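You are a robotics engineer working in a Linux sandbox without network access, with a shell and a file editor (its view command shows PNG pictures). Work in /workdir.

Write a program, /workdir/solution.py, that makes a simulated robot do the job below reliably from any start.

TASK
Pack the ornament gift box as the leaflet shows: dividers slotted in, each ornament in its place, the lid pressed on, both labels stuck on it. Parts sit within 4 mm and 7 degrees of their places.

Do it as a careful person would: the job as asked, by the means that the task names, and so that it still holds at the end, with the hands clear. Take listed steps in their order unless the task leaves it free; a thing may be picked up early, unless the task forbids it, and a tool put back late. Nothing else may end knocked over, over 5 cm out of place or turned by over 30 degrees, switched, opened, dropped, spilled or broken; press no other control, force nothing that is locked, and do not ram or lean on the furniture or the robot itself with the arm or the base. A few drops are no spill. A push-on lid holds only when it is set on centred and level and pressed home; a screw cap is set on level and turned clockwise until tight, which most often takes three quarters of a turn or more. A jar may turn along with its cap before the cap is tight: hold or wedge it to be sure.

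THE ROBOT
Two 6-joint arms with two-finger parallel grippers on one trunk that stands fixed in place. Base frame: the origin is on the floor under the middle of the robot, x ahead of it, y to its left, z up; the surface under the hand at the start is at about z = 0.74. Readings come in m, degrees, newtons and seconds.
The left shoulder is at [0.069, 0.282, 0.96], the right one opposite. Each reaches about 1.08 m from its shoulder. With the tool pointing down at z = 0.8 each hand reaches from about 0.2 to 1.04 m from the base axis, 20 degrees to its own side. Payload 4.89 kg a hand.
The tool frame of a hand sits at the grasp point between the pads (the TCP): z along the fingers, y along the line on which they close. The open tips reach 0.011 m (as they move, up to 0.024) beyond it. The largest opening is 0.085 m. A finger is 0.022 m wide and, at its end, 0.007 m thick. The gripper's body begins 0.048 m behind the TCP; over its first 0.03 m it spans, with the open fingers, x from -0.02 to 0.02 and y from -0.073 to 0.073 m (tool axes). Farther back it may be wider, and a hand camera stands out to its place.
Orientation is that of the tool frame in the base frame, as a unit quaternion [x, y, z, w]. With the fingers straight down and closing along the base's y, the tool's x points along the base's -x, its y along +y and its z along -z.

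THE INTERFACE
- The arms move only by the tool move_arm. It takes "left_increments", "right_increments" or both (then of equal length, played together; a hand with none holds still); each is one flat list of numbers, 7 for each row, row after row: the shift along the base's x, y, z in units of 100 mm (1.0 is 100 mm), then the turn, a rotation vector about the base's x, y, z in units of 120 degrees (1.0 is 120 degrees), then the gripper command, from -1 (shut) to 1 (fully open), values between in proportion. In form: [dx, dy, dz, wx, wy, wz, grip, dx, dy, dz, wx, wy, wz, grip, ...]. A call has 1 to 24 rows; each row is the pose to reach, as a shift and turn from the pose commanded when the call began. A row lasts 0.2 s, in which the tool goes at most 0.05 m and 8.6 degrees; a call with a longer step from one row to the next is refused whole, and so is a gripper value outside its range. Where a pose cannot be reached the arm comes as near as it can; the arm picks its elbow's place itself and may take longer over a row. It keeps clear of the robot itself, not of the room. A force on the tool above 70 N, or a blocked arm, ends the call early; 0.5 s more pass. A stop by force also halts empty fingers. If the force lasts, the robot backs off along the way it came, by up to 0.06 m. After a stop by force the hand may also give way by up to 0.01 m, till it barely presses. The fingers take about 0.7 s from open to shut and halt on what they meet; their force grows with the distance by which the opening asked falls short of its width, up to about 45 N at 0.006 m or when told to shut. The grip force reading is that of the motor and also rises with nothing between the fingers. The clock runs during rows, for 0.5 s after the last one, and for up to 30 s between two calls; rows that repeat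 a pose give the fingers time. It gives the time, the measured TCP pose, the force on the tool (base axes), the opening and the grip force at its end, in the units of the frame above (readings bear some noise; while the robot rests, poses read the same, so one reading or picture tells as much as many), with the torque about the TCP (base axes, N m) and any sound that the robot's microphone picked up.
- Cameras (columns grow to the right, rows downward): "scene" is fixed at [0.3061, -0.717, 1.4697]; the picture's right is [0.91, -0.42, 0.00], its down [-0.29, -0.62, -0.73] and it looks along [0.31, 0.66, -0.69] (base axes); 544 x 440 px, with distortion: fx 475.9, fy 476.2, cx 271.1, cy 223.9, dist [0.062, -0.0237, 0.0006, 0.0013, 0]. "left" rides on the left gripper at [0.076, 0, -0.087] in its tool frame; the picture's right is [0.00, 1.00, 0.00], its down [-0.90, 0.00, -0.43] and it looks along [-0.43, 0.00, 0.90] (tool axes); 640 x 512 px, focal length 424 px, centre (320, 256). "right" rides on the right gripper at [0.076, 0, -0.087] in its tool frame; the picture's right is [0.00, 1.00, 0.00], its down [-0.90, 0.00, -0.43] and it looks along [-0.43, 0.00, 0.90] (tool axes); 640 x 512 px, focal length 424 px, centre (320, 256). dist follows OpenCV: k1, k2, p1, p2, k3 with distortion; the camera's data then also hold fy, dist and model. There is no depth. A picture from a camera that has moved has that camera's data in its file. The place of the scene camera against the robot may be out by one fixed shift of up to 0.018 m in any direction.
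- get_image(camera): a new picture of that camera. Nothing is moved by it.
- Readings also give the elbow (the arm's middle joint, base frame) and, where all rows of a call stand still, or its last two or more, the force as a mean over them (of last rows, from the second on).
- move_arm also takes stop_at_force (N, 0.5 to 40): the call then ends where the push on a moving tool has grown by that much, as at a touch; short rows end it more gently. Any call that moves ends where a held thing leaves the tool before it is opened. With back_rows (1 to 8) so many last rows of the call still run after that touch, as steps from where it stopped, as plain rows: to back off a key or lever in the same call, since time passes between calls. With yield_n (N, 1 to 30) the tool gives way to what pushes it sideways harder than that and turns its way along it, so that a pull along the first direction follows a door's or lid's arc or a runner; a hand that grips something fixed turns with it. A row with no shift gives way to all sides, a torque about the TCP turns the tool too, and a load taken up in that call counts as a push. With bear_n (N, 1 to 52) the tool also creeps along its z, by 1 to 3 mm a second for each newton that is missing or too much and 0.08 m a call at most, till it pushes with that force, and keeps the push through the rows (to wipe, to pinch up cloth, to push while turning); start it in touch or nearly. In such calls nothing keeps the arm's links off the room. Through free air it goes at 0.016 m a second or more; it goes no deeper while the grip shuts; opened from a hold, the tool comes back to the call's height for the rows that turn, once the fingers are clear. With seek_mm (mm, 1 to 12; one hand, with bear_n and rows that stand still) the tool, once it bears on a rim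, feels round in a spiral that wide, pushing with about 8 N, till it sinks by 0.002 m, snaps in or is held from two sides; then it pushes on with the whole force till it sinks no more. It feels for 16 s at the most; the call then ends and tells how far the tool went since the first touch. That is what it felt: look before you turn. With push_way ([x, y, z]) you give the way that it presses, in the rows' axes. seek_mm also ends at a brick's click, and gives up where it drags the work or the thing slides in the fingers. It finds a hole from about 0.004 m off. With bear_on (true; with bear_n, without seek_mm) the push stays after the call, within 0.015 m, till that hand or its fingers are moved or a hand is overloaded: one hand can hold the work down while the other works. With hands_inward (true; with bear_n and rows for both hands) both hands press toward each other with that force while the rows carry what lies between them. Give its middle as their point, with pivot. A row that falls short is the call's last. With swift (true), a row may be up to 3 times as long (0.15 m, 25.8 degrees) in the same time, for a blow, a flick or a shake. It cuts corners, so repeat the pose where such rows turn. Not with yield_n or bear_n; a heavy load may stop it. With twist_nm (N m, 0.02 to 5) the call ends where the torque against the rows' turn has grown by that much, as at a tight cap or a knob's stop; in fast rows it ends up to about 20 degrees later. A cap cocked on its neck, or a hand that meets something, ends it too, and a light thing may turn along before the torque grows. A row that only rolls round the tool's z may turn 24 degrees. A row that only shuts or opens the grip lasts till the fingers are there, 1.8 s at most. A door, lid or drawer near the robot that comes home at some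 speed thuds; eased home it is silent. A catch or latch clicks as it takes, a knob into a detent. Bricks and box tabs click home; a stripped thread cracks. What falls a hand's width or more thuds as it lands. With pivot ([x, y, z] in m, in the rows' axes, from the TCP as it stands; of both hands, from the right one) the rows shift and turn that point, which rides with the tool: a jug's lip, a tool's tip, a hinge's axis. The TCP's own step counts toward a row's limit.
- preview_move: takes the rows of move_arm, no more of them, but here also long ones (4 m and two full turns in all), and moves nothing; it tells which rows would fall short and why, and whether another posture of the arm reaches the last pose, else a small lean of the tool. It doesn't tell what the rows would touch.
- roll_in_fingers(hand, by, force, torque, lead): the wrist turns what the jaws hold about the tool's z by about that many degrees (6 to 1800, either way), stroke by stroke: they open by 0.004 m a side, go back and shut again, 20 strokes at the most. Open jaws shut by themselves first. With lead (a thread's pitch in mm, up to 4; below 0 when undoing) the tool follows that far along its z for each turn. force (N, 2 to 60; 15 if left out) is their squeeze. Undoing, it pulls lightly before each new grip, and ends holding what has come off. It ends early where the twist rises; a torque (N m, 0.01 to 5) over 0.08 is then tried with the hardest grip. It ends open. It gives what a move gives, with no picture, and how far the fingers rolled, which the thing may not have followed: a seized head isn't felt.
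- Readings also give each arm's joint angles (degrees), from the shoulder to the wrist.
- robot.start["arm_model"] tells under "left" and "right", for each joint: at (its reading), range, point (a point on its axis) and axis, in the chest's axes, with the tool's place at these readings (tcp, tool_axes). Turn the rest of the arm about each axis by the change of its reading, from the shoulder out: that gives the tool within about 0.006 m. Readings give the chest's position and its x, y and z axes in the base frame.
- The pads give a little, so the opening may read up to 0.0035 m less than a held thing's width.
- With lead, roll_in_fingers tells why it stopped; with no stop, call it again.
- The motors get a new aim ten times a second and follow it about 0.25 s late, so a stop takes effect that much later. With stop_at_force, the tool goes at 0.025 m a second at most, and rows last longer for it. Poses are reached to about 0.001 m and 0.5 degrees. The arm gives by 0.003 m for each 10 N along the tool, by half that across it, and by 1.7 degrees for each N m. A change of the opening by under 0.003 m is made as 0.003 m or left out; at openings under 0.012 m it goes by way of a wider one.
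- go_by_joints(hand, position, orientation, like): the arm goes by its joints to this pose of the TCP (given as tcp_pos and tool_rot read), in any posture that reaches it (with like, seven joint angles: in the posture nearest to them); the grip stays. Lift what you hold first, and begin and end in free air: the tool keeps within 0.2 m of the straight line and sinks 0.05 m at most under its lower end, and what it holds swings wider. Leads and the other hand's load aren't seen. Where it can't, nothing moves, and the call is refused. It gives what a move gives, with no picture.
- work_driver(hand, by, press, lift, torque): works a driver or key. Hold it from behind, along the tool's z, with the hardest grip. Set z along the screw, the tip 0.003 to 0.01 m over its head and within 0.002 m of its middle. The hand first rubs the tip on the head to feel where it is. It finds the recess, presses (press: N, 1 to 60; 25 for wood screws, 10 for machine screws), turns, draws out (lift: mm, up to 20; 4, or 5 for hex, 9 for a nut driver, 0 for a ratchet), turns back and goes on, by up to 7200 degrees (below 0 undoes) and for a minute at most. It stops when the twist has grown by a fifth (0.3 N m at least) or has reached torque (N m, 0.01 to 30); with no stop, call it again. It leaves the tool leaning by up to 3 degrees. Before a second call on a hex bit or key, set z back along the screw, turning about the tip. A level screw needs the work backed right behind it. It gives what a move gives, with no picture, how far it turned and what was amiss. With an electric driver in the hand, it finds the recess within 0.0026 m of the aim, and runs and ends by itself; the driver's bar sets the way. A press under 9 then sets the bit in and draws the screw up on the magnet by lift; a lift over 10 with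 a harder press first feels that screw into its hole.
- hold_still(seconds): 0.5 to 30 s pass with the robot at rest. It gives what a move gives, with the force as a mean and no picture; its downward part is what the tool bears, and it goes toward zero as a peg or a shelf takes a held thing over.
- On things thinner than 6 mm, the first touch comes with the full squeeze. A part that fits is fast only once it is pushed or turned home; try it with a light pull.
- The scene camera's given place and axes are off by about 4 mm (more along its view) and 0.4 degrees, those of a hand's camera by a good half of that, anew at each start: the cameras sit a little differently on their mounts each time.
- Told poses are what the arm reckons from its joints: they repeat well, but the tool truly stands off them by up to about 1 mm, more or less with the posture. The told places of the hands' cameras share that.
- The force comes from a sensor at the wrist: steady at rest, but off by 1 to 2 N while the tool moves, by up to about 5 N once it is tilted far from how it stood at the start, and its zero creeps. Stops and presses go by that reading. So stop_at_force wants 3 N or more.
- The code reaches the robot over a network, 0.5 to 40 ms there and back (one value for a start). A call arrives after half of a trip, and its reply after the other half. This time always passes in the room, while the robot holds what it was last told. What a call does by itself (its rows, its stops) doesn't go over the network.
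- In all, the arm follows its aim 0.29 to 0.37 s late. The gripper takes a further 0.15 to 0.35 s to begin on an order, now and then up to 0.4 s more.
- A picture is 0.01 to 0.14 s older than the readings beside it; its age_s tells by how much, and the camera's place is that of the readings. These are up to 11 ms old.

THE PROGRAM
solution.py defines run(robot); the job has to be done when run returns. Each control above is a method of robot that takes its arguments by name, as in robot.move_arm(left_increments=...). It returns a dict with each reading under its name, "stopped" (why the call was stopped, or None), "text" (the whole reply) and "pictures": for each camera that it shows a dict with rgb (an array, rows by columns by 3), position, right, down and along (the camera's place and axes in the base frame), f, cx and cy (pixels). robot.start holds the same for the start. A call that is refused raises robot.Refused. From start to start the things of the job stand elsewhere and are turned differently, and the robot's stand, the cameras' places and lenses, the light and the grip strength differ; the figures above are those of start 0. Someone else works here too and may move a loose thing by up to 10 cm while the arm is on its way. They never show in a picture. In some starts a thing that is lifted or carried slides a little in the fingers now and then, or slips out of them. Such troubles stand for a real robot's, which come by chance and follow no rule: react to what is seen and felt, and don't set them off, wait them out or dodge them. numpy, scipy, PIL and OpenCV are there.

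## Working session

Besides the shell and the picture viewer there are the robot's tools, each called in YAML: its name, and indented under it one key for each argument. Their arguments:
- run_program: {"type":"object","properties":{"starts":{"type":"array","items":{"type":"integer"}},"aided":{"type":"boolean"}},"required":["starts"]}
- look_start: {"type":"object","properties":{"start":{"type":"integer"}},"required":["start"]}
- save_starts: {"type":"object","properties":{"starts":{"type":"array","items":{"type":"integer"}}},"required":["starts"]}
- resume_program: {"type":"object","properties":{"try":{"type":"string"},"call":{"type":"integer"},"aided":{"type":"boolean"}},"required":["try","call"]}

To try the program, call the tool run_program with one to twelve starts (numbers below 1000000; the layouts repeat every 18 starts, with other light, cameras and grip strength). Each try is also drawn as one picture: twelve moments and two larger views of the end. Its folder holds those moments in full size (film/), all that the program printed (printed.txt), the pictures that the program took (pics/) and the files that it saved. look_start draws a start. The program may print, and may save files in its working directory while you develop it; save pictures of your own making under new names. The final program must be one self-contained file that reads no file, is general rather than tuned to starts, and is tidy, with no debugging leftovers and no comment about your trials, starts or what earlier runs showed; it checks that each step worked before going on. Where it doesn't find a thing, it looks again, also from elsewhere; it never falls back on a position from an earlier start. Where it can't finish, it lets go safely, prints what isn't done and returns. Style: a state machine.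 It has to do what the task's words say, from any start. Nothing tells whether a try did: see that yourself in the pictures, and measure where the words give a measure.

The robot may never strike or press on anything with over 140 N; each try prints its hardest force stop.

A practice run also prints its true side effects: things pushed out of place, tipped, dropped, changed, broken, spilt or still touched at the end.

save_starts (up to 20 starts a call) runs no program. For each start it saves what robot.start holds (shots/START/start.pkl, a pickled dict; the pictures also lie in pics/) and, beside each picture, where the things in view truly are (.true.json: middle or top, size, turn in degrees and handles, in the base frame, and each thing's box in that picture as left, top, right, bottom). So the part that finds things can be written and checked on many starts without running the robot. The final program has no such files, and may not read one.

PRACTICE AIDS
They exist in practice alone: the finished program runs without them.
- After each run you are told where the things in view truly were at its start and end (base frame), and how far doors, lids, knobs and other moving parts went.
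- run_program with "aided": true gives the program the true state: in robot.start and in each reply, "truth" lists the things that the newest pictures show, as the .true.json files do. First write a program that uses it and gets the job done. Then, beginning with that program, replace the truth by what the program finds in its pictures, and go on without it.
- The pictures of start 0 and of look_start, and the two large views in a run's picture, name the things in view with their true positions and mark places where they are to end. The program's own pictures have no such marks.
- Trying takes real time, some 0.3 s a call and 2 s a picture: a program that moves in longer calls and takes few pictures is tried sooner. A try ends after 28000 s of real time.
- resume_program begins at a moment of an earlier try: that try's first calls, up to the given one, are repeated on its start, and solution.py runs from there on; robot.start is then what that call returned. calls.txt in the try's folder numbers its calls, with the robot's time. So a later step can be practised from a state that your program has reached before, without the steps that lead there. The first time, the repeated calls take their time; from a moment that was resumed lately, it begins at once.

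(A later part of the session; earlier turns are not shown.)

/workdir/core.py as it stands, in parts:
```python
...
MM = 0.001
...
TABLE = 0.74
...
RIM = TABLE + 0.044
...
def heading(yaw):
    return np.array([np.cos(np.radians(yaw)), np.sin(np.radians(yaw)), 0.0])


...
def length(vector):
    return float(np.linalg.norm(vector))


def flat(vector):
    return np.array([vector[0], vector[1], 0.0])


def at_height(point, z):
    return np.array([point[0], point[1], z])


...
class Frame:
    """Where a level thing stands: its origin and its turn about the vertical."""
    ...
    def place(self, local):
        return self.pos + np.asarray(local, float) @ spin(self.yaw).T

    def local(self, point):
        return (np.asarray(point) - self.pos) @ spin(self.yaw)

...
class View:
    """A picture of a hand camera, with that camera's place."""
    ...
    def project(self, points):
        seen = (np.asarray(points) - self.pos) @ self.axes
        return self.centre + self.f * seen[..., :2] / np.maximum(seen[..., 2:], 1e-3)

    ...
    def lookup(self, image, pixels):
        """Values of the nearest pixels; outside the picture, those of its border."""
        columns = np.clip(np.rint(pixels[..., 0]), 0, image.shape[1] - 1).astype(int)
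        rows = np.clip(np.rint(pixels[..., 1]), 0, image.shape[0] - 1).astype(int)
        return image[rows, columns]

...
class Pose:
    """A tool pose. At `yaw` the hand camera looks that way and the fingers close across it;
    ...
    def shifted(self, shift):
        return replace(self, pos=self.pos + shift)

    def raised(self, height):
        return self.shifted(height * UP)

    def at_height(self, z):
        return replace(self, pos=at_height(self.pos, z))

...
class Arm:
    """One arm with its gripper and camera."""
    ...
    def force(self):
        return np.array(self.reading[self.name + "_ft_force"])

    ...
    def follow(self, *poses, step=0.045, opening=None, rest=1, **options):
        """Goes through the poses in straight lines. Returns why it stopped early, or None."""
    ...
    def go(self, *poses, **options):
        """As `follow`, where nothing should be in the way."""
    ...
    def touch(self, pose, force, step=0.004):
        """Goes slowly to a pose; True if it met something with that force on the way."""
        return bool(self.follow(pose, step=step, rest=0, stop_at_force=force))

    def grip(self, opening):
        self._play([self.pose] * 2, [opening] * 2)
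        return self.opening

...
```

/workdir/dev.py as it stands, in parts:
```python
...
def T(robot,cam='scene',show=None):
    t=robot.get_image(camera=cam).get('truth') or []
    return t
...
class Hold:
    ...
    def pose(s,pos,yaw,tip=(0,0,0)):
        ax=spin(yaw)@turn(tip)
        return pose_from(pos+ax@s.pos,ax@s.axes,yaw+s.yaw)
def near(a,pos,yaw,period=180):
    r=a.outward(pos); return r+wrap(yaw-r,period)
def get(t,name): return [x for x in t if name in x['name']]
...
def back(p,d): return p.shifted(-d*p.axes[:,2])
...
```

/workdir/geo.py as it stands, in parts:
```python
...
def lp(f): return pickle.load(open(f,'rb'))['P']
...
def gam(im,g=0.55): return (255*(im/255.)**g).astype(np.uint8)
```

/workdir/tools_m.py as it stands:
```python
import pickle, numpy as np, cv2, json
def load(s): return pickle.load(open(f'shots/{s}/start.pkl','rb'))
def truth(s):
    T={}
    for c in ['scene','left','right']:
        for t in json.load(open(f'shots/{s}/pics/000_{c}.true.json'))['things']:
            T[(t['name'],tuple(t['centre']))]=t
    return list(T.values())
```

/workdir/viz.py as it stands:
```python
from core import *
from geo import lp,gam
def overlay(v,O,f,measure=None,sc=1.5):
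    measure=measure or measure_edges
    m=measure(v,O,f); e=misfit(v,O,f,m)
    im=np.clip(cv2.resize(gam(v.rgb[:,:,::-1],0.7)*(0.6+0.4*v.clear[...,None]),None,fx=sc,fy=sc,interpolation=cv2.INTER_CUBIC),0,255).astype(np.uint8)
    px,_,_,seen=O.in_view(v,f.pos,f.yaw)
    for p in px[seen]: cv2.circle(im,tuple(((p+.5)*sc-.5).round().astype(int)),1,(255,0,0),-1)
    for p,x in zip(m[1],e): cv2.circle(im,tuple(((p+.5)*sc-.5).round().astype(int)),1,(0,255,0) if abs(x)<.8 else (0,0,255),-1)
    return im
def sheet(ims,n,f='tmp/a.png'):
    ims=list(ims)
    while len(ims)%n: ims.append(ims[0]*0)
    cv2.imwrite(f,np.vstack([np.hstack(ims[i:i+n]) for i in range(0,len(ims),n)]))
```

```bash
cd /workdir; python -c "
from tools_m import *
for s in (1,3,6,7): print(s,[(x['centre'],x['yaw'],x['tilt']) for x in truth(s) if 'sprig' in x['name']])
"; cat > solution.py <<'E'
import sys; sys.path.insert(0,'/workdir')
from dev import *
import dev
def run(robot):
    L,R=Arm(robot,'left'),Arm(robot,'right')
    def S(c):
        x=min(get(T(robot,'left'),'sprig'),key=lambda x:length(np.array(x['centre'])[:2]-c[:2])); return x
    x=min(get(robot.start['truth'],'sprig'),key=lambda x:x['centre'][1]+x['tilt']); home=np.array(x['centre']); base=home[2]-0.0145
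    L.go(Pose(at_height(home,.9),near(L,home,x['yaw']-90)),opening=0.045)
    for z,o,drop,rel_ in [(18,24,12,31),(18,24,12,31),(20,22,10,28),(20,22,10,28),(20,22,10,28),(22,20,8,27),(22,20,8,27),(22,20,8,27),(24,19,6,26),(24,19,6,26),(24,19,6,26),(25.5,16,4.5,24),(25.5,16,4.5,24)]:
        c=np.array(x['centre']); d=x['yaw']-90
        if x['tilt']>10: break
        p=Pose(at_height(c,base+z*MM+0.0238),near(L,c,d))
        L.go(p.raised(0.02),opening=0.038); 
        if L.touch(p,6): print('hit'); break
        L.grip(o*MM); g=(L.opening,L.reading['left_grip_force'])
        s=L.follow(p.raised(0.03),step=0.01); x1=S(c)
        q=replace(p,pos=at_height(home,p.pos[2]+drop*MM))
        s=s or L.follow(q.raised(0.01),q,step=0.02,rest=2); x2=S(home)
        L.grip(rel_*MM); L.go(q.at_height(0.82),step=0.01); x=S(home)
        F=Frame(np.array(x2['centre']),d)
        print(z,o,drop,rel_,g,s and s[:50],'lift %.0f'%((x1['centre'][2]-c[2])*1000),'tilt',x1['tilt'],x2['tilt'],'held',(F.local(q.pos)*-1000).round(0)[:2],'moved',(F.local(x['centre'])*1000).round(0),x['yaw']-x2['yaw'],x['tilt'])
E
```

```text
1 [([0.856, 0.285, 0.758], 148.0, 0), ([1.008, 0.29, 0.754], 35.0, 0)]
3 [([0.654, 0.407, 0.757], -150.0, 4), ([0.524, 0.389, 0.758], -22.0, 5)]
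6 [([0.858, 0.456, 0.754], -62.0, 0), ([0.828, 0.198, 0.758], 0.0, 0)]
7 [([0.527, 0.071, 0.754], 9.0, 0), ([0.817, 0.24, 0.758], 97.0, 0)]
```

run_program:
  starts: [1]
  aided: true

```text
start 1: the program ran to its end; ended at 142 s after 131 calls; force stops 0; side effects: none; picture: runs/036_start1/film.png
truly, at the start (base frame, m): large kraft tray middle [0.718, -0.04, 0.762], turned -91.0 degrees; long divider middle [0.84, -0.054, 0.764], turned -100.0 degrees; short divider middle [0.874, -0.06, 0.764], turned -100.0 degrees; short divider middle [0.907, -0.066, 0.764], turned -100.0 degrees; red bauble middle [0.585, 0.425, 0.76], turned -40.0 degrees; red bauble middle [0.57, 0.105, 0.76], turned -2.0 degrees; gold bauble middle [0.462, 0.294, 0.76], turned -93.0 degrees; gold bauble middle [0.675, 0.185, 0.764], turned -102.0 degrees; red yarn ball middle [0.593, -0.073, 0.756], turned -86.0 degrees; red yarn ball middle [0.571, 0.207, 0.756], turned 78.0 degrees; gilded pine cone middle [0.773, 0.32, 0.759], turned 180.0 degrees; gilded pine cone middle [0.773, 0.2, 0.759], turned 0.0 degrees; berry sprig middle [0.856, 0.285, 0.758], turned 148.0 degrees; cinnamon bundle middle [0.903, 0.152, 0.756], turned -95.0 degrees; berry sprig middle [1.008, 0.29, 0.754], turned 35.0 degrees; cinnamon bundle middle [0.813, 0.462, 0.752], turned 32.0 degrees
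truly, at the end (base frame, m): large kraft tray middle [0.718, -0.04, 0.762], turned -91.0 degrees; long divider middle [0.84, -0.054, 0.764], turned -100.0 degrees; short divider middle [0.874, -0.06, 0.764], turned -100.0 degrees; short divider middle [0.907, -0.066, 0.764], turned -100.0 degrees; red bauble middle [0.585, 0.425, 0.76], turned -40.0 degrees; red bauble middle [0.57, 0.105, 0.76], turned -2.0 degrees; gold bauble middle [0.462, 0.294, 0.76], turned -93.0 degrees; gold bauble middle [0.675, 0.185, 0.764], turned -102.0 degrees; red yarn ball middle [0.593, -0.073, 0.756], turned -86.0 degrees; red yarn ball middle [0.571, 0.207, 0.756], turned 78.0 degrees; gilded pine cone middle [0.773, 0.32, 0.76], turned 180.0 degrees; gilded pine cone middle [0.773, 0.2, 0.76], turned 0.0 degrees; berry sprig middle [0.855, 0.285, 0.758], turned 148.0 degrees; cinnamon bundle middle [0.903, 0.152, 0.756], turned -95.0 degrees; berry sprig middle [1.008, 0.29, 0.754], turned 35.0 degrees; cinnamon bundle middle [0.813, 0.462, 0.752], turned 32.0 degrees
18 24 12 31 (0.0256, 2.3) None lift 31 tilt 0 0 held [-0. -0.] moved [ -1.   1. -12.] 0.0 0
18 24 12 31 (0.0252, 3.2) None lift 31 tilt 0 0 held [1. 1.] moved [  0.   0. -13.] 0.0 0
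20 22 10 28 (0.024, 3.6) None lift 30 tilt 0 0 held [-0. -0.] moved [  0.   0. -11.] 0.0 0
20 22 10 28 (0.0236, 3.7) None lift 30 tilt 0 0 held [-0. -0.] moved [  0.   0. -10.] 0.0 0
20 22 10 28 (0.024, 3.9) None lift 31 tilt 0 0 held [-0. -0.] moved [  0.   0. -11.] 0.0 0
22 20 8 27 (0.0221, 4.8) None lift 31 tilt 0 0 held [-1.  1.] moved [ 0.  0. -9.] 0.0 0
22 20 8 27 (0.0223, 5.2) None lift 31 tilt 0 0 held [-1.  1.] moved [ 0.  0. -8.] 0.0 0
22 20 8 27 (0.0223, 4.9) None lift 30 tilt 0 0 held [-0. -0.] moved [ 0.  0. -9.] 0.0 0
24 19 6 26 (0.0211, 3.7) None lift 31 tilt 0 0 held [-0. -0.] moved [ 0.  0. -7.] 0.0 0
24 19 6 26 (0.0211, 4.5) None lift 30 tilt 0 0 held [-0. -0.] moved [ 0.  0. -7.] 0.0 0
24 19 6 26 (0.0211, 4.4) None lift 30 tilt 0 0 held [-0. -0.] moved [ 0.  0. -6.] 0.0 0
25.5 16 4.5 24 (0.0192, 7.4) None lift 30 tilt 0 0 held [-0. -0.] moved [ 0.  0. -5.] 0.0 0
25.5 16 4.5 24 (0.0196, 7.5) None lift 31 tilt 0 0 held [-1.  1.] moved [ 0.  0. -5.] 0.0 0
```

```bash
cd /workdir
cat > solution.py <<'E'
import sys; sys.path.insert(0,'/workdir')
from dev import *
import dev
def run(robot):
    L,R=Arm(robot,'left'),Arm(robot,'right')
    rng=np.random.default_rng(1)
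    def S(c):
        x=min(get(T(robot,'left'),'yarn'),key=lambda x:length(np.array(x['centre'])[:2]-c[:2])); return x
    home=np.array([.571,.207,.756]); x=S(home)
    L.go(Pose(at_height(home,.9),-20),opening=0.045)
    for o in (29,29,29,29,29,26,26,26,26,31,31,31):
        c=np.array(x['centre']); yaw=rng.uniform(-100,40); lean=heading(yaw+90)*19
        p=back(Pose(at_height(c,.756),yaw,lean),0.023-0.005)
        L.go(back(p,0.03),opening=0.045)
        if L.touch(p,6): print('hit'); break
        L.grip(o*MM); g=(L.opening,L.reading['left_grip_force'])
        s=L.follow(p.raised(0.02),step=0.01); x1=S(c)
        q=p.shifted(flat(home-c))
        s=s or L.follow(q.raised(0.01),q,step=0.005,rest=2); x2=S(home)
        L.grip(0.034); x3=S(home); L.go(back(q,0.03),step=0.005); robot.hold_still(seconds=1); x4=x; x=S(home)
        F=Frame(home,yaw)
        print(o,g,s and s[:50],'lift %.0f'%((x1['centre'][2]-c[2])*1000),'tilt',x4['tilt'],x1['tilt'],x['tilt'],'held',(F.local(x2['centre'])*1000).round(0),'open',(F.local(x3['centre'])*1000).round(0),'end',(F.local(x['centre'])*1000).round(0))
    L.go(Pose(at_height(home,.83),-20),opening=0)
    for k in range(12):
        c=np.array(x['centre']); d=heading(rng.uniform(0,360))*(3,5,8)[k%3]*MM; h=(30,28)[k//6]
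        p=Pose(at_height(c-d*0.5,TABLE+h*MM+0.024),-20)
        L.go(p.raised(0.01),p,step=0.005); f=L.force[2]; L.go(p.shifted(2*d),step=0.002); x1=S(c); L.go(L.pose.raised(0.006),step=0.001); robot.hold_still(seconds=1); x=S(c)
        print(h,f,'want',(d*1000).round(1)[:2],'err held',((x1['centre']-c-d)*1000).round(1),'end',((x['centre']-c-d)*1000).round(1))
E
```

```text
(no output)
```

run_program:
  starts: [1]
  aided: true

```text
start 1: the program ran to its end; ended at 278 s after 218 calls; force stops 0; side effects: none; picture: runs/037_start1/film.png
truly, at the start (base frame, m): large kraft tray middle [0.718, -0.04, 0.762], turned -91.0 degrees; long divider middle [0.84, -0.054, 0.764], turned -100.0 degrees; short divider middle [0.874, -0.06, 0.764], turned -100.0 degrees; short divider middle [0.907, -0.066, 0.764], turned -100.0 degrees; red bauble middle [0.585, 0.425, 0.76], turned -40.0 degrees; red bauble middle [0.57, 0.105, 0.76], turned -2.0 degrees; gold bauble middle [0.462, 0.294, 0.76], turned -93.0 degrees; gold bauble middle [0.675, 0.185, 0.764], turned -102.0 degrees; red yarn ball middle [0.593, -0.073, 0.756], turned -86.0 degrees; red yarn ball middle [0.571, 0.207, 0.756], turned 78.0 degrees; gilded pine cone middle [0.773, 0.32, 0.759], turned 180.0 degrees; gilded pine cone middle [0.773, 0.2, 0.759], turned 0.0 degrees; berry sprig middle [0.856, 0.285, 0.758], turned 148.0 degrees; cinnamon bundle middle [0.903, 0.152, 0.756], turned -95.0 degrees; berry sprig middle [1.008, 0.29, 0.754], turned 35.0 degrees; cinnamon bundle middle [0.813, 0.462, 0.752], turned 32.0 degrees
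truly, at the end (base frame, m): large kraft tray middle [0.718, -0.04, 0.762], turned -91.0 degrees; long divider middle [0.84, -0.054, 0.764], turned -100.0 degrees; short divider middle [0.874, -0.06, 0.764], turned -100.0 degrees; short divider middle [0.907, -0.066, 0.764], turned -100.0 degrees; red bauble middle [0.585, 0.425, 0.76], turned -40.0 degrees; red bauble middle [0.57, 0.105, 0.76], turned -2.0 degrees; gold bauble middle [0.462, 0.294, 0.76], turned -93.0 degrees; gold bauble middle [0.675, 0.185, 0.764], turned -102.0 degrees; red yarn ball middle [0.593, -0.073, 0.756], turned -86.0 degrees; red yarn ball middle [0.562, 0.237, 0.757], turned 1.0 degrees; gilded pine cone middle [0.774, 0.32, 0.76], turned 180.0 degrees; gilded pine cone middle [0.773, 0.2, 0.76], turned 0.0 degrees; berry sprig middle [0.856, 0.285, 0.758], turned 148.0 degrees; cinnamon bundle middle [0.904, 0.152, 0.756], turned -95.0 degrees; berry sprig middle [1.008, 0.29, 0.754], turned 35.0 degrees; cinnamon bundle middle [0.813, 0.462, 0.752], turned 32.0 degrees
29 (0.0295, 1.8) None lift 19 tilt 16 16 16 held [-0.  1.  0.] open [-0.  1.  0.] end [-0.  1.  0.]
29 (0.0295, 2.2) None lift 20 tilt 16 15 16 held [1. 1. 0.] open [0. 0. 0.] end [0. 0. 0.]
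29 (0.03, 2.1) None lift 20 tilt 16 16 16 held [0. 0. 0.] open [0. 0. 0.] end [ -1. -10.  28.]
29 (0.0295, 0.1) None lift -28 tilt 16 164 161 held [ 28. -17.   0.] open [ 29. -18.   0.] end [ 27. -19.   0.]
29 (0.0295, 2.5) stopped in row 12 (left hand): the held thing left lift 19 tilt 161 160 164 held [1. 1. 0.] open [-0.  1.  0.] end [-0.  1.  0.]
26 (0.0276, 3.4) None lift 19 tilt 164 163 164 held [ 1. -0.  0.] open [1. 1. 0.] end [ 1. -0.  0.]
26 (0.0281, 3.2) None lift 19 tilt 164 164 164 held [ 1. -0.  0.] open [0. 0. 0.] end [0. 0. 0.]
26 (0.0276, 3.0) None lift 18 tilt 164 165 164 held [-2.  1.  0.] open [-2.  1.  0.] end [-2.  1.  0.]
26 (0.0276, 2.6) None lift 20 tilt 164 164 164 held [0. 0. 0.] open [-0.  1.  0.] end [0. 0. 0.]
31 (0.0319, 1.2) stopped in row 4 (left hand): the held thing left  lift 1 tilt 164 52 52 held [-8. 34.  1.] open [-8. 34.  1.] end [-8. 34.  1.]
31 (0.0316, 0.5) None lift 19 tilt 52 49 55 held [0. 0. 1.] open [0. 1. 0.] end [0. 1. 0.]
31 (0.0312, 0.7) None lift 20 tilt 55 55 55 held [1. 0. 0.] open [0. 0. 0.] end [0. 0. 0.]
30 2.6 want [-1.4  2.6] err held [ 0.4 -0.6 -1. ] end [ 1.4 -3.6  0. ]
30 0.1 want [ 1.2 -4.9] err held [-0.2  0.9 -1. ] end [-1.2  5.9  0. ]
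30 4.9 want [-2.6  7.6] err held [-0.4 -0.6 -1. ] end [-1.4  2.4  0. ]
30 1.1 want [-2.9  0.9] err held [-0.1  0.1 -1. ] end [-4.1  2.1  0. ]
30 1.0 want [3.3 3.7] err held [-0.3  0.3 -1. ] end [-3.3 -3.7  0. ]
30 1.3 want [-6.6  4.6] err held [ 0.6  0.4 -1. ] end [ 1.6 -0.6  0. ]
28 1.7 want [0.9 2.9] err held [-0.9 -0.9 -2. ] end [-0.9  1.1  0. ]
28 1.1 want [-0.4  5. ] err held [ 0.4  1.  -1. ] end [-0.6  6.   0. ]
28 2.3 want [ 0. -8.] err held [-0. -0. -2.] end [-1. -0.  0.]
28 1.2 want [-0.6  2.9] err held [ 0.6  1.1 -1. ] end [1.6 5.1 0. ]
28 2.7 want [-5.   0.5] err held [-0.  -0.5 -2. ] end [ 5.  -0.5  0. ]
28 3.5 want [ 7.9 -1. ] err held [ 0.1 -0.  -1. ] end [ 0.1 -1.   1. ]
```

```bash
cd /workdir; head -8 runs/037_start1/printed.txt
```

```text
29 (0.0295, 1.8) None lift 19 tilt 16 16 16 held [-0.  1.  0.] open [-0.  1.  0.] end [-0.  1.  0.]
29 (0.0295, 2.2) None lift 20 tilt 16 15 16 held [1. 1. 0.] open [0. 0. 0.] end [0. 0. 0.]
29 (0.03, 2.1) None lift 20 tilt 16 16 16 held [0. 0. 0.] open [0. 0. 0.] end [ -1. -10.  28.]
29 (0.0295, 0.1) None lift -28 tilt 16 164 161 held [ 28. -17.   0.] open [ 29. -18.   0.] end [ 27. -19.   0.]
29 (0.0295, 2.5) stopped in row 12 (left hand): the held thing left lift 19 tilt 161 160 164 held [1. 1. 0.] open [-0.  1.  0.] end [-0.  1.  0.]
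26 (0.0276, 3.4) None lift 19 tilt 164 163 164 held [ 1. -0.  0.] open [1. 1. 0.] end [ 1. -0.  0.]
26 (0.0281, 3.2) None lift 19 tilt 164 164 164 held [ 1. -0.  0.] open [0. 0. 0.] end [0. 0. 0.]
26 (0.0276, 3.0) None lift 18 tilt 164 165 164 held [-2.  1.  0.] open [-2.  1.  0.] end [-2.  1.  0.]
```

```bash
cd /workdir
cat > solution.py <<'E'
import sys; sys.path.insert(0,'/workdir')
from dev import *
import dev
def run(robot):
    L,R=Arm(robot,'left'),Arm(robot,'right')
    rng=np.random.default_rng(2)
    def S(c):
        x=min(get(T(robot,'left'),'yarn'),key=lambda x:length(np.array(x['centre'])[:2]-c[:2])); return x
    home=np.array([.571,.207,.756]); x=S(home)
    L.go(Pose(at_height(home,.9),-20),opening=0.045)
    for k in range(14):
        c=np.array(x['centre']); yaw=rng.uniform(-100,40)
        p=Pose(at_height(c,TABLE+0.016-0.004+0.023),yaw)
        L.go(p.raised(0.04),p.raised(0.025),opening=0.046)
        if L.touch(p,6): print('hit'); break
        L.grip(0.027); g=(L.opening,L.reading['left_grip_force'])
        q=p.shifted(flat(home-c))
        s=L.follow(p.raised(0.01),q.raised(0.01),q,step=0.01,rest=2)
        L.grip(0.037); L.go(q.raised(0.04),step=0.01); x1=S(home)
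        F=Frame(home,yaw); tz=(3,8)[k%2]
        P=lambda face: Pose(at_height(F.place([0,face*MM+0.013,0]),TABLE+tz*MM+0.024),yaw)
        L.go(P(20).raised(0.04),opening=0); L.grip(0); L.go(P(20),step=0.015); L.go(P(8.5),step=0.001); x2=S(home); L.go(P(10),P(10).raised(0.04),step=0.015); x=S(home)
        print(tz,g,s and s[:50],'tilt',x1['tilt'],x2['tilt'],x['tilt'],'set',(F.local(x1['centre'])*1000).round(0),'pushed',(F.local(x2['centre'])*1000).round(0),'end',(F.local(x['centre'])*1000).round(0))
E
```

```text
(no output)
```

run_program:
  starts: [1]
  aided: true

```text
start 1: the program ran to its end; ended at 283 s after 198 calls; force stops 0; side effects: none; picture: runs/038_start1/film.png
truly, at the start (base frame, m): large kraft tray middle [0.718, -0.04, 0.762], turned -91.0 degrees; long divider middle [0.84, -0.054, 0.764], turned -100.0 degrees; short divider middle [0.874, -0.06, 0.764], turned -100.0 degrees; short divider middle [0.907, -0.066, 0.764], turned -100.0 degrees; red bauble middle [0.585, 0.425, 0.76], turned -40.0 degrees; red bauble middle [0.57, 0.105, 0.76], turned -2.0 degrees; gold bauble middle [0.462, 0.294, 0.76], turned -93.0 degrees; gold bauble middle [0.675, 0.185, 0.764], turned -102.0 degrees; red yarn ball middle [0.593, -0.073, 0.756], turned -86.0 degrees; red yarn ball middle [0.571, 0.207, 0.756], turned 78.0 degrees; gilded pine cone middle [0.773, 0.32, 0.759], turned 180.0 degrees; gilded pine cone middle [0.773, 0.2, 0.759], turned 0.0 degrees; berry sprig middle [0.856, 0.285, 0.758], turned 148.0 degrees; cinnamon bundle middle [0.903, 0.152, 0.756], turned -95.0 degrees; berry sprig middle [1.008, 0.29, 0.754], turned 35.0 degrees; cinnamon bundle middle [0.813, 0.462, 0.752], turned 32.0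 degrees
truly, at the end (base frame, m): large kraft tray middle [0.718, -0.04, 0.762], turned -91.0 degrees; long divider middle [0.84, -0.054, 0.764], turned -100.0 degrees; short divider middle [0.874, -0.06, 0.764], turned -100.0 degrees; short divider middle [0.907, -0.066, 0.764], turned -100.0 degrees; red bauble middle [0.585, 0.425, 0.76], turned -40.0 degrees; red bauble middle [0.57, 0.105, 0.76], turned -2.0 degrees; gold bauble middle [0.462, 0.294, 0.76], turned -93.0 degrees; gold bauble middle [0.675, 0.185, 0.764], turned -102.0 degrees; red yarn ball middle [0.593, -0.073, 0.756], turned -86.0 degrees; red yarn ball middle [0.57, 0.2, 0.756], turned 96.0 degrees; gilded pine cone middle [0.773, 0.32, 0.759], turned 180.0 degrees; gilded pine cone middle [0.773, 0.2, 0.759], turned 0.0 degrees; berry sprig middle [0.856, 0.285, 0.758], turned 148.0 degrees; cinnamon bundle middle [0.903, 0.152, 0.756], turned -95.0 degrees; berry sprig middle [1.008, 0.29, 0.754], turned 35.0 degrees; cinnamon bundle middle [0.813, 0.462, 0.752], turned 32.0 degrees
3 (0.0281, 2.6) None tilt 16 16 16 set [-1.  0.  0.] pushed [ 1. -7.  0.] end [ 1. -7.  0.]
8 (0.0281, 1.9) None tilt 16 16 16 set [-1.  1.  0.] pushed [-0. -8.  0.] end [-0. -8.  0.]
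3 (0.0283, 2.4) None tilt 16 16 16 set [0. 1. 0.] pushed [-1. -7.  0.] end [-1. -7.  0.]
8 (0.0288, 2.7) None tilt 16 16 16 set [0. 0. 0.] pushed [ 1. -7.  0.] end [ 1. -7.  0.]
3 (0.0283, 2.4) None tilt 16 16 16 set [ 0. -1.  0.] pushed [ 1. -7.  0.] end [ 1. -7.  0.]
8 (0.0281, 3.2) None tilt 16 16 16 set [-1.  1.  0.] pushed [-1. -7.  0.] end [-1. -7.  0.]
3 (0.0283, 3.1) None tilt 16 16 16 set [ 1. -0.  0.] pushed [ 0. -9.  0.] end [ 0. -9.  0.]
8 (0.0283, 2.6) None tilt 16 16 16 set [ 0. -1.  0.] pushed [-1. -8.  0.] end [-1. -8.  0.]
3 (0.0281, 2.7) None tilt 16 16 16 set [-0. -1.  0.] pushed [-1. -8.  0.] end [-1. -8.  0.]
8 (0.0283, 2.3) None tilt 16 16 16 set [0. 0. 0.] pushed [-0. -7.  0.] end [-0. -7.  0.]
3 (0.0281, 2.6) None tilt 16 16 16 set [1. 0. 0.] pushed [ 1. -7.  0.] end [ 1. -7.  0.]
8 (0.0288, 2.1) None tilt 16 16 16 set [0. 0. 0.] pushed [ 1. -7.  0.] end [ 1. -7.  0.]
3 (0.0281, 3.3) None tilt 16 16 16 set [0. 0. 0.] pushed [-0. -8.  0.] end [-0. -8.  0.]
8 (0.0283, 2.7) None tilt 16 16 16 set [ 0. -1.  0.] pushed [-0. -7.  0.] end [-0. -7.  0.]
```

```bash
cd /workdir
python - <<'E'
from viz import *
P=lp('runs/004_start0/pic_leaf0.pkl'); im=P['rgb'][::-1,::-1,::-1]
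a=cv2.resize(gam(im[125:345,175:460],.7).astype(np.uint8),None,fx=4,fy=4,interpolation=cv2.INTER_CUBIC)
P=lp('runs/004_start0/pic_leaf1.pkl'); im=P['rgb'][::-1,::-1,::-1]
b=cv2.resize(gam(im[110:330,180:465],.7).astype(np.uint8),None,fx=4,fy=4,interpolation=cv2.INTER_CUBIC)
cv2.imwrite('tmp/a.png',np.vstack([a,b]))
E
```

```text
(no output)
```

View /workdir/tmp/a.png

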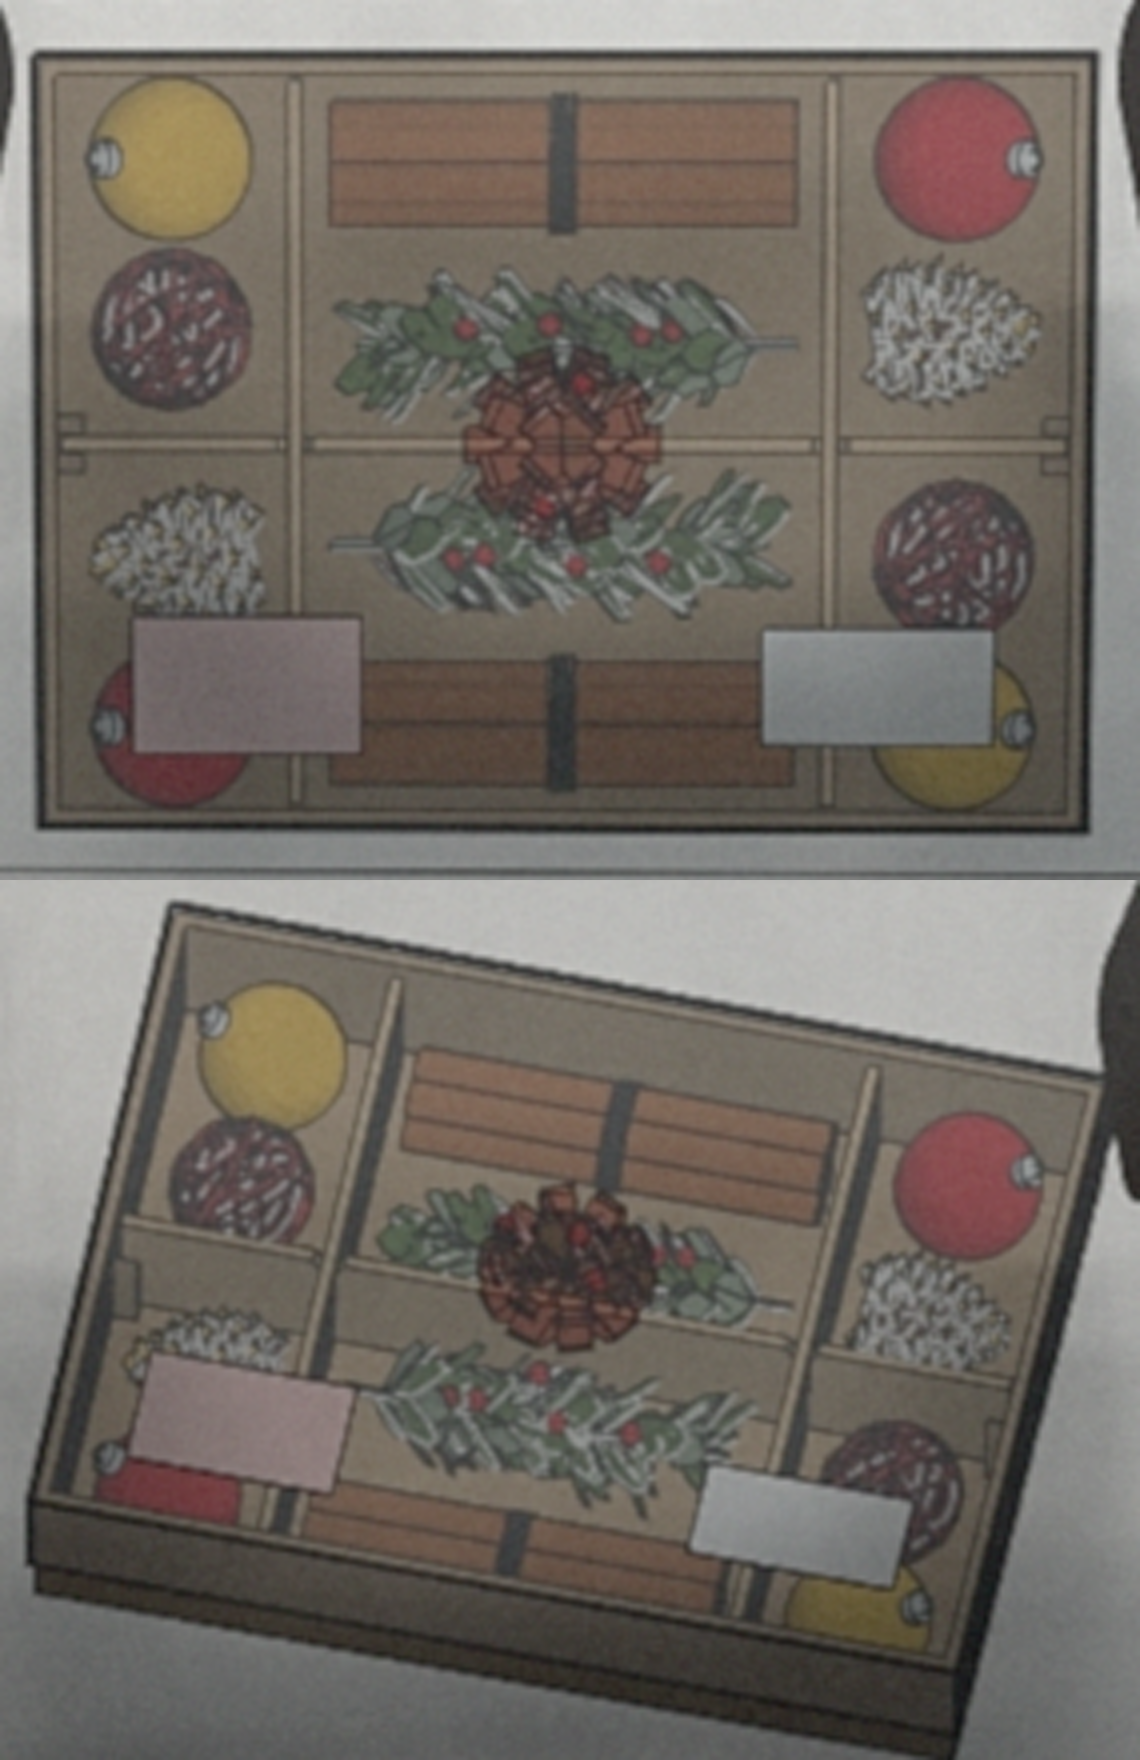

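```bash
cd /workdir
python - <<'E'
from viz import *
ims=[]
for s,k in ((0,'L1'),(1,'L2'),(2,'L1'),(4,'L2'),(5,'L1'),(7,'R3')):
    P=lp(f'runs/007_start{s}/pic_{k}.pkl'); ims.append(P['rgb'][::-1,::-1,::-1].copy())
sheet(ims,2)
E
```

```text
(no output)
```

View /workdir/tmp/a.png

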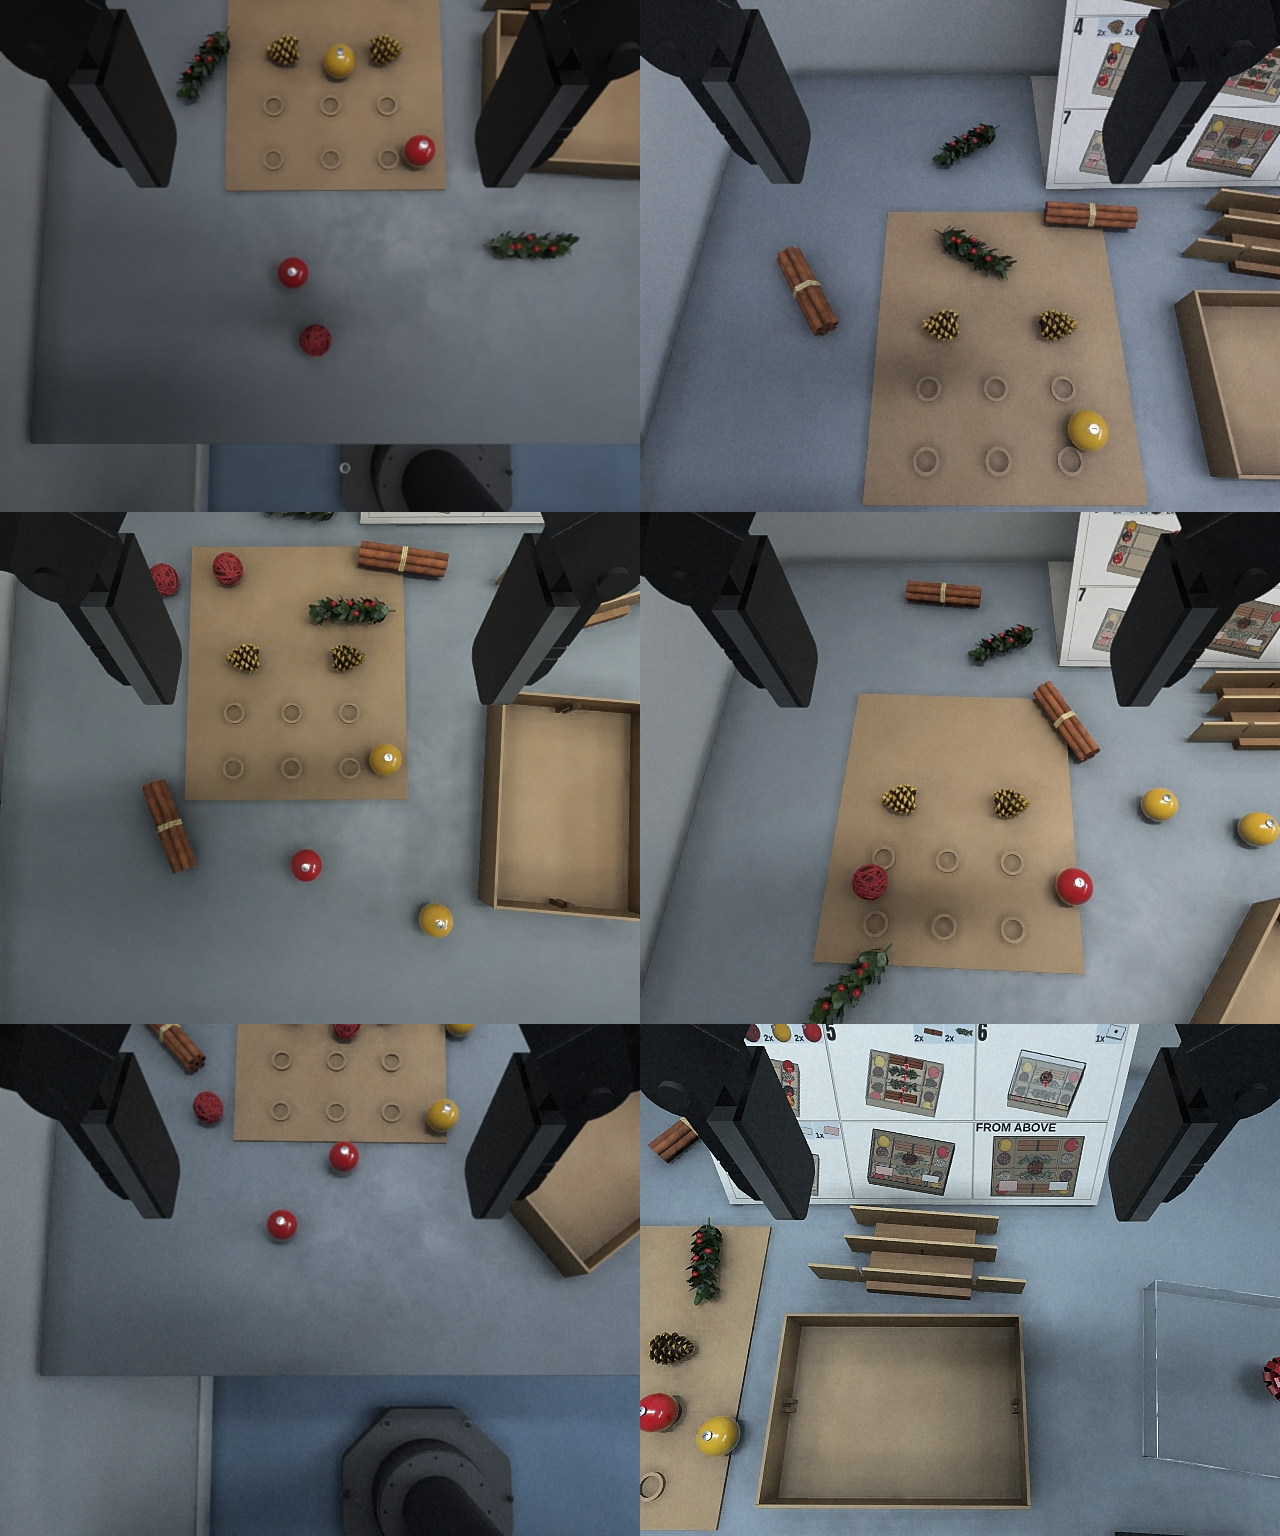

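```bash
cd /workdir; cat > ds.py <<'E'
import pickle,glob,functools
from core import *
from geo import lp,gam
from tools_m import truth
M=pickle.load(open('/workdir/mounts.pkl','rb'))
KIND={'red bauble':'red','gold bauble':'gold','red yarn ball':'yarn','gilded pine cone':'cone','berry sprig':'sprig','cinnamon bundle':'cinnamon'}
def hand(k): return 'left' if k[0] in 'LO' or k.startswith('left') else 'right'
@functools.lru_cache(None)
def view(s,k):
    d=pickle.load(open(f'/workdir/runs/007_start{s}/pic_{k}.pkl','rb'))
    v=View(d['P'],0.085,M[s,hand(k)]); v.truth=d['truth']; return v
def keys(s,pre=''): return sorted(f.split('pic_')[1][:-4] for f in glob.glob(f'/workdir/runs/007_start{s}/pic_{pre}*.pkl'))
def things(s):
    out=[]
    for i,x in enumerate(truth(s)):
        if x['name'] in KIND: out.append((i,KIND[x['name']],x))
    return out
E
cat > t_col.py <<'E'
from ds import *
im=np.zeros((900,1800,3),np.uint8)+255
col={'red':(0,0,255),'gold':(0,200,255),'yarn':(255,0,255),'cone':(0,0,0),'sprig':(0,160,0),'cinnamon':(0,80,160),'table':(255,100,0),'kraft':(150,150,150)}
rng=np.random.default_rng(0)
pts=[]
for s in range(9):
    v=view(s,'L1'); c=np.log(v.smooth[v.clear]+4); g=np.median(c-c[:,1:2],0); print(s,g.round(2),np.median(v.smooth[v.clear],0).round())
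    for i,k,x in things(s):
        if f'O{i}' not in keys(s): continue
        v=view(s,f'O{i}'); c=np.array(x['centre'])
        p=v.project(c+rng.uniform(-.008,.008,(150,3))); a=np.log(v.lookup(v.smooth,p)+4)-g
        pts+=[(k,b) for b in a]
    t=truth(s)[0]; v=view(s,'leftT0'); F=Frame(at_height(t['centre'],RIM),t['yaw'])
    p=v.project(F.place(rng.uniform(-1,1,(600,3))*[.105,.075,0])); ok=v.lookup(v.clear,p); pts+=[('kraft',b) for b in np.log(v.lookup(v.smooth,p[ok])+4)-g]
    v=view(s,'R1'); v=view(s,'L1'); p=v.project(np.array([.35,.3,.74])+rng.uniform(-1,1,(300,3))*[.04,.15,0]); ok=v.lookup(v.clear,p); pts+=[('table',b) for b in np.log(v.lookup(v.smooth,p[ok])+4)-g]
for j in rng.permutation(len(pts)):
    k,a=pts[j]; u,w=a[0]-a[1],a[2]-a[1]
    cv2.circle(im,(int(250+300*u),int(200-300*w)),1,col[k],-1)
    cv2.circle(im,(int(900+200+300*(a.max()-a.min())),int(880-200*(a.max()-2))),1,col[k],-1)
for u in np.arange(-.5,2.1,.25): cv2.putText(im,'%.2f'%u,(int(235+300*u),890),0,.4,(0,0,0)); cv2.line(im,(int(250+300*u),0),(int(250+300*u),875),(220,220,220))
for w in np.arange(-2,.6,.25): cv2.putText(im,'%.2f'%w,(5,int(200-300*w)),0,.4,(0,0,0)); cv2.line(im,(50,int(200-300*w)),(900,int(200-300*w)),(220,220,220))
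for u in np.arange(0,2.1,.25): cv2.putText(im,'%.2f'%u,(int(1085+300*u),890),0,.4,(0,0,0))
for w in np.arange(2.5,5.6,.5): cv2.putText(im,'%.0f'%np.exp(w),(1000,int(880-200*(w-2))),0,.4,(0,0,0))
cv2.imwrite('tmp/a.png',im)
E
python t_col.py
```

```text
0 [-0.06  0.    0.06] [86. 91. 87.]
1 [-0.1   0.    0.12] [105. 119. 127.]
2 [-0.07  0.    0.02] [112. 113. 103.]
3 [-0.06  0.    0.01] [104. 107.  95.]
4 [-0.08  0.    0.06] [104. 115. 117.]
5 [-0.1   0.    0.08] [ 95. 104. 108.]
6 [-0.09  0.    0.08] [89. 97. 99.]
7 [0. 0. 0.] [108. 106.  99.]
8 [-0.04  0.    0.05] [112. 117. 111.]
```

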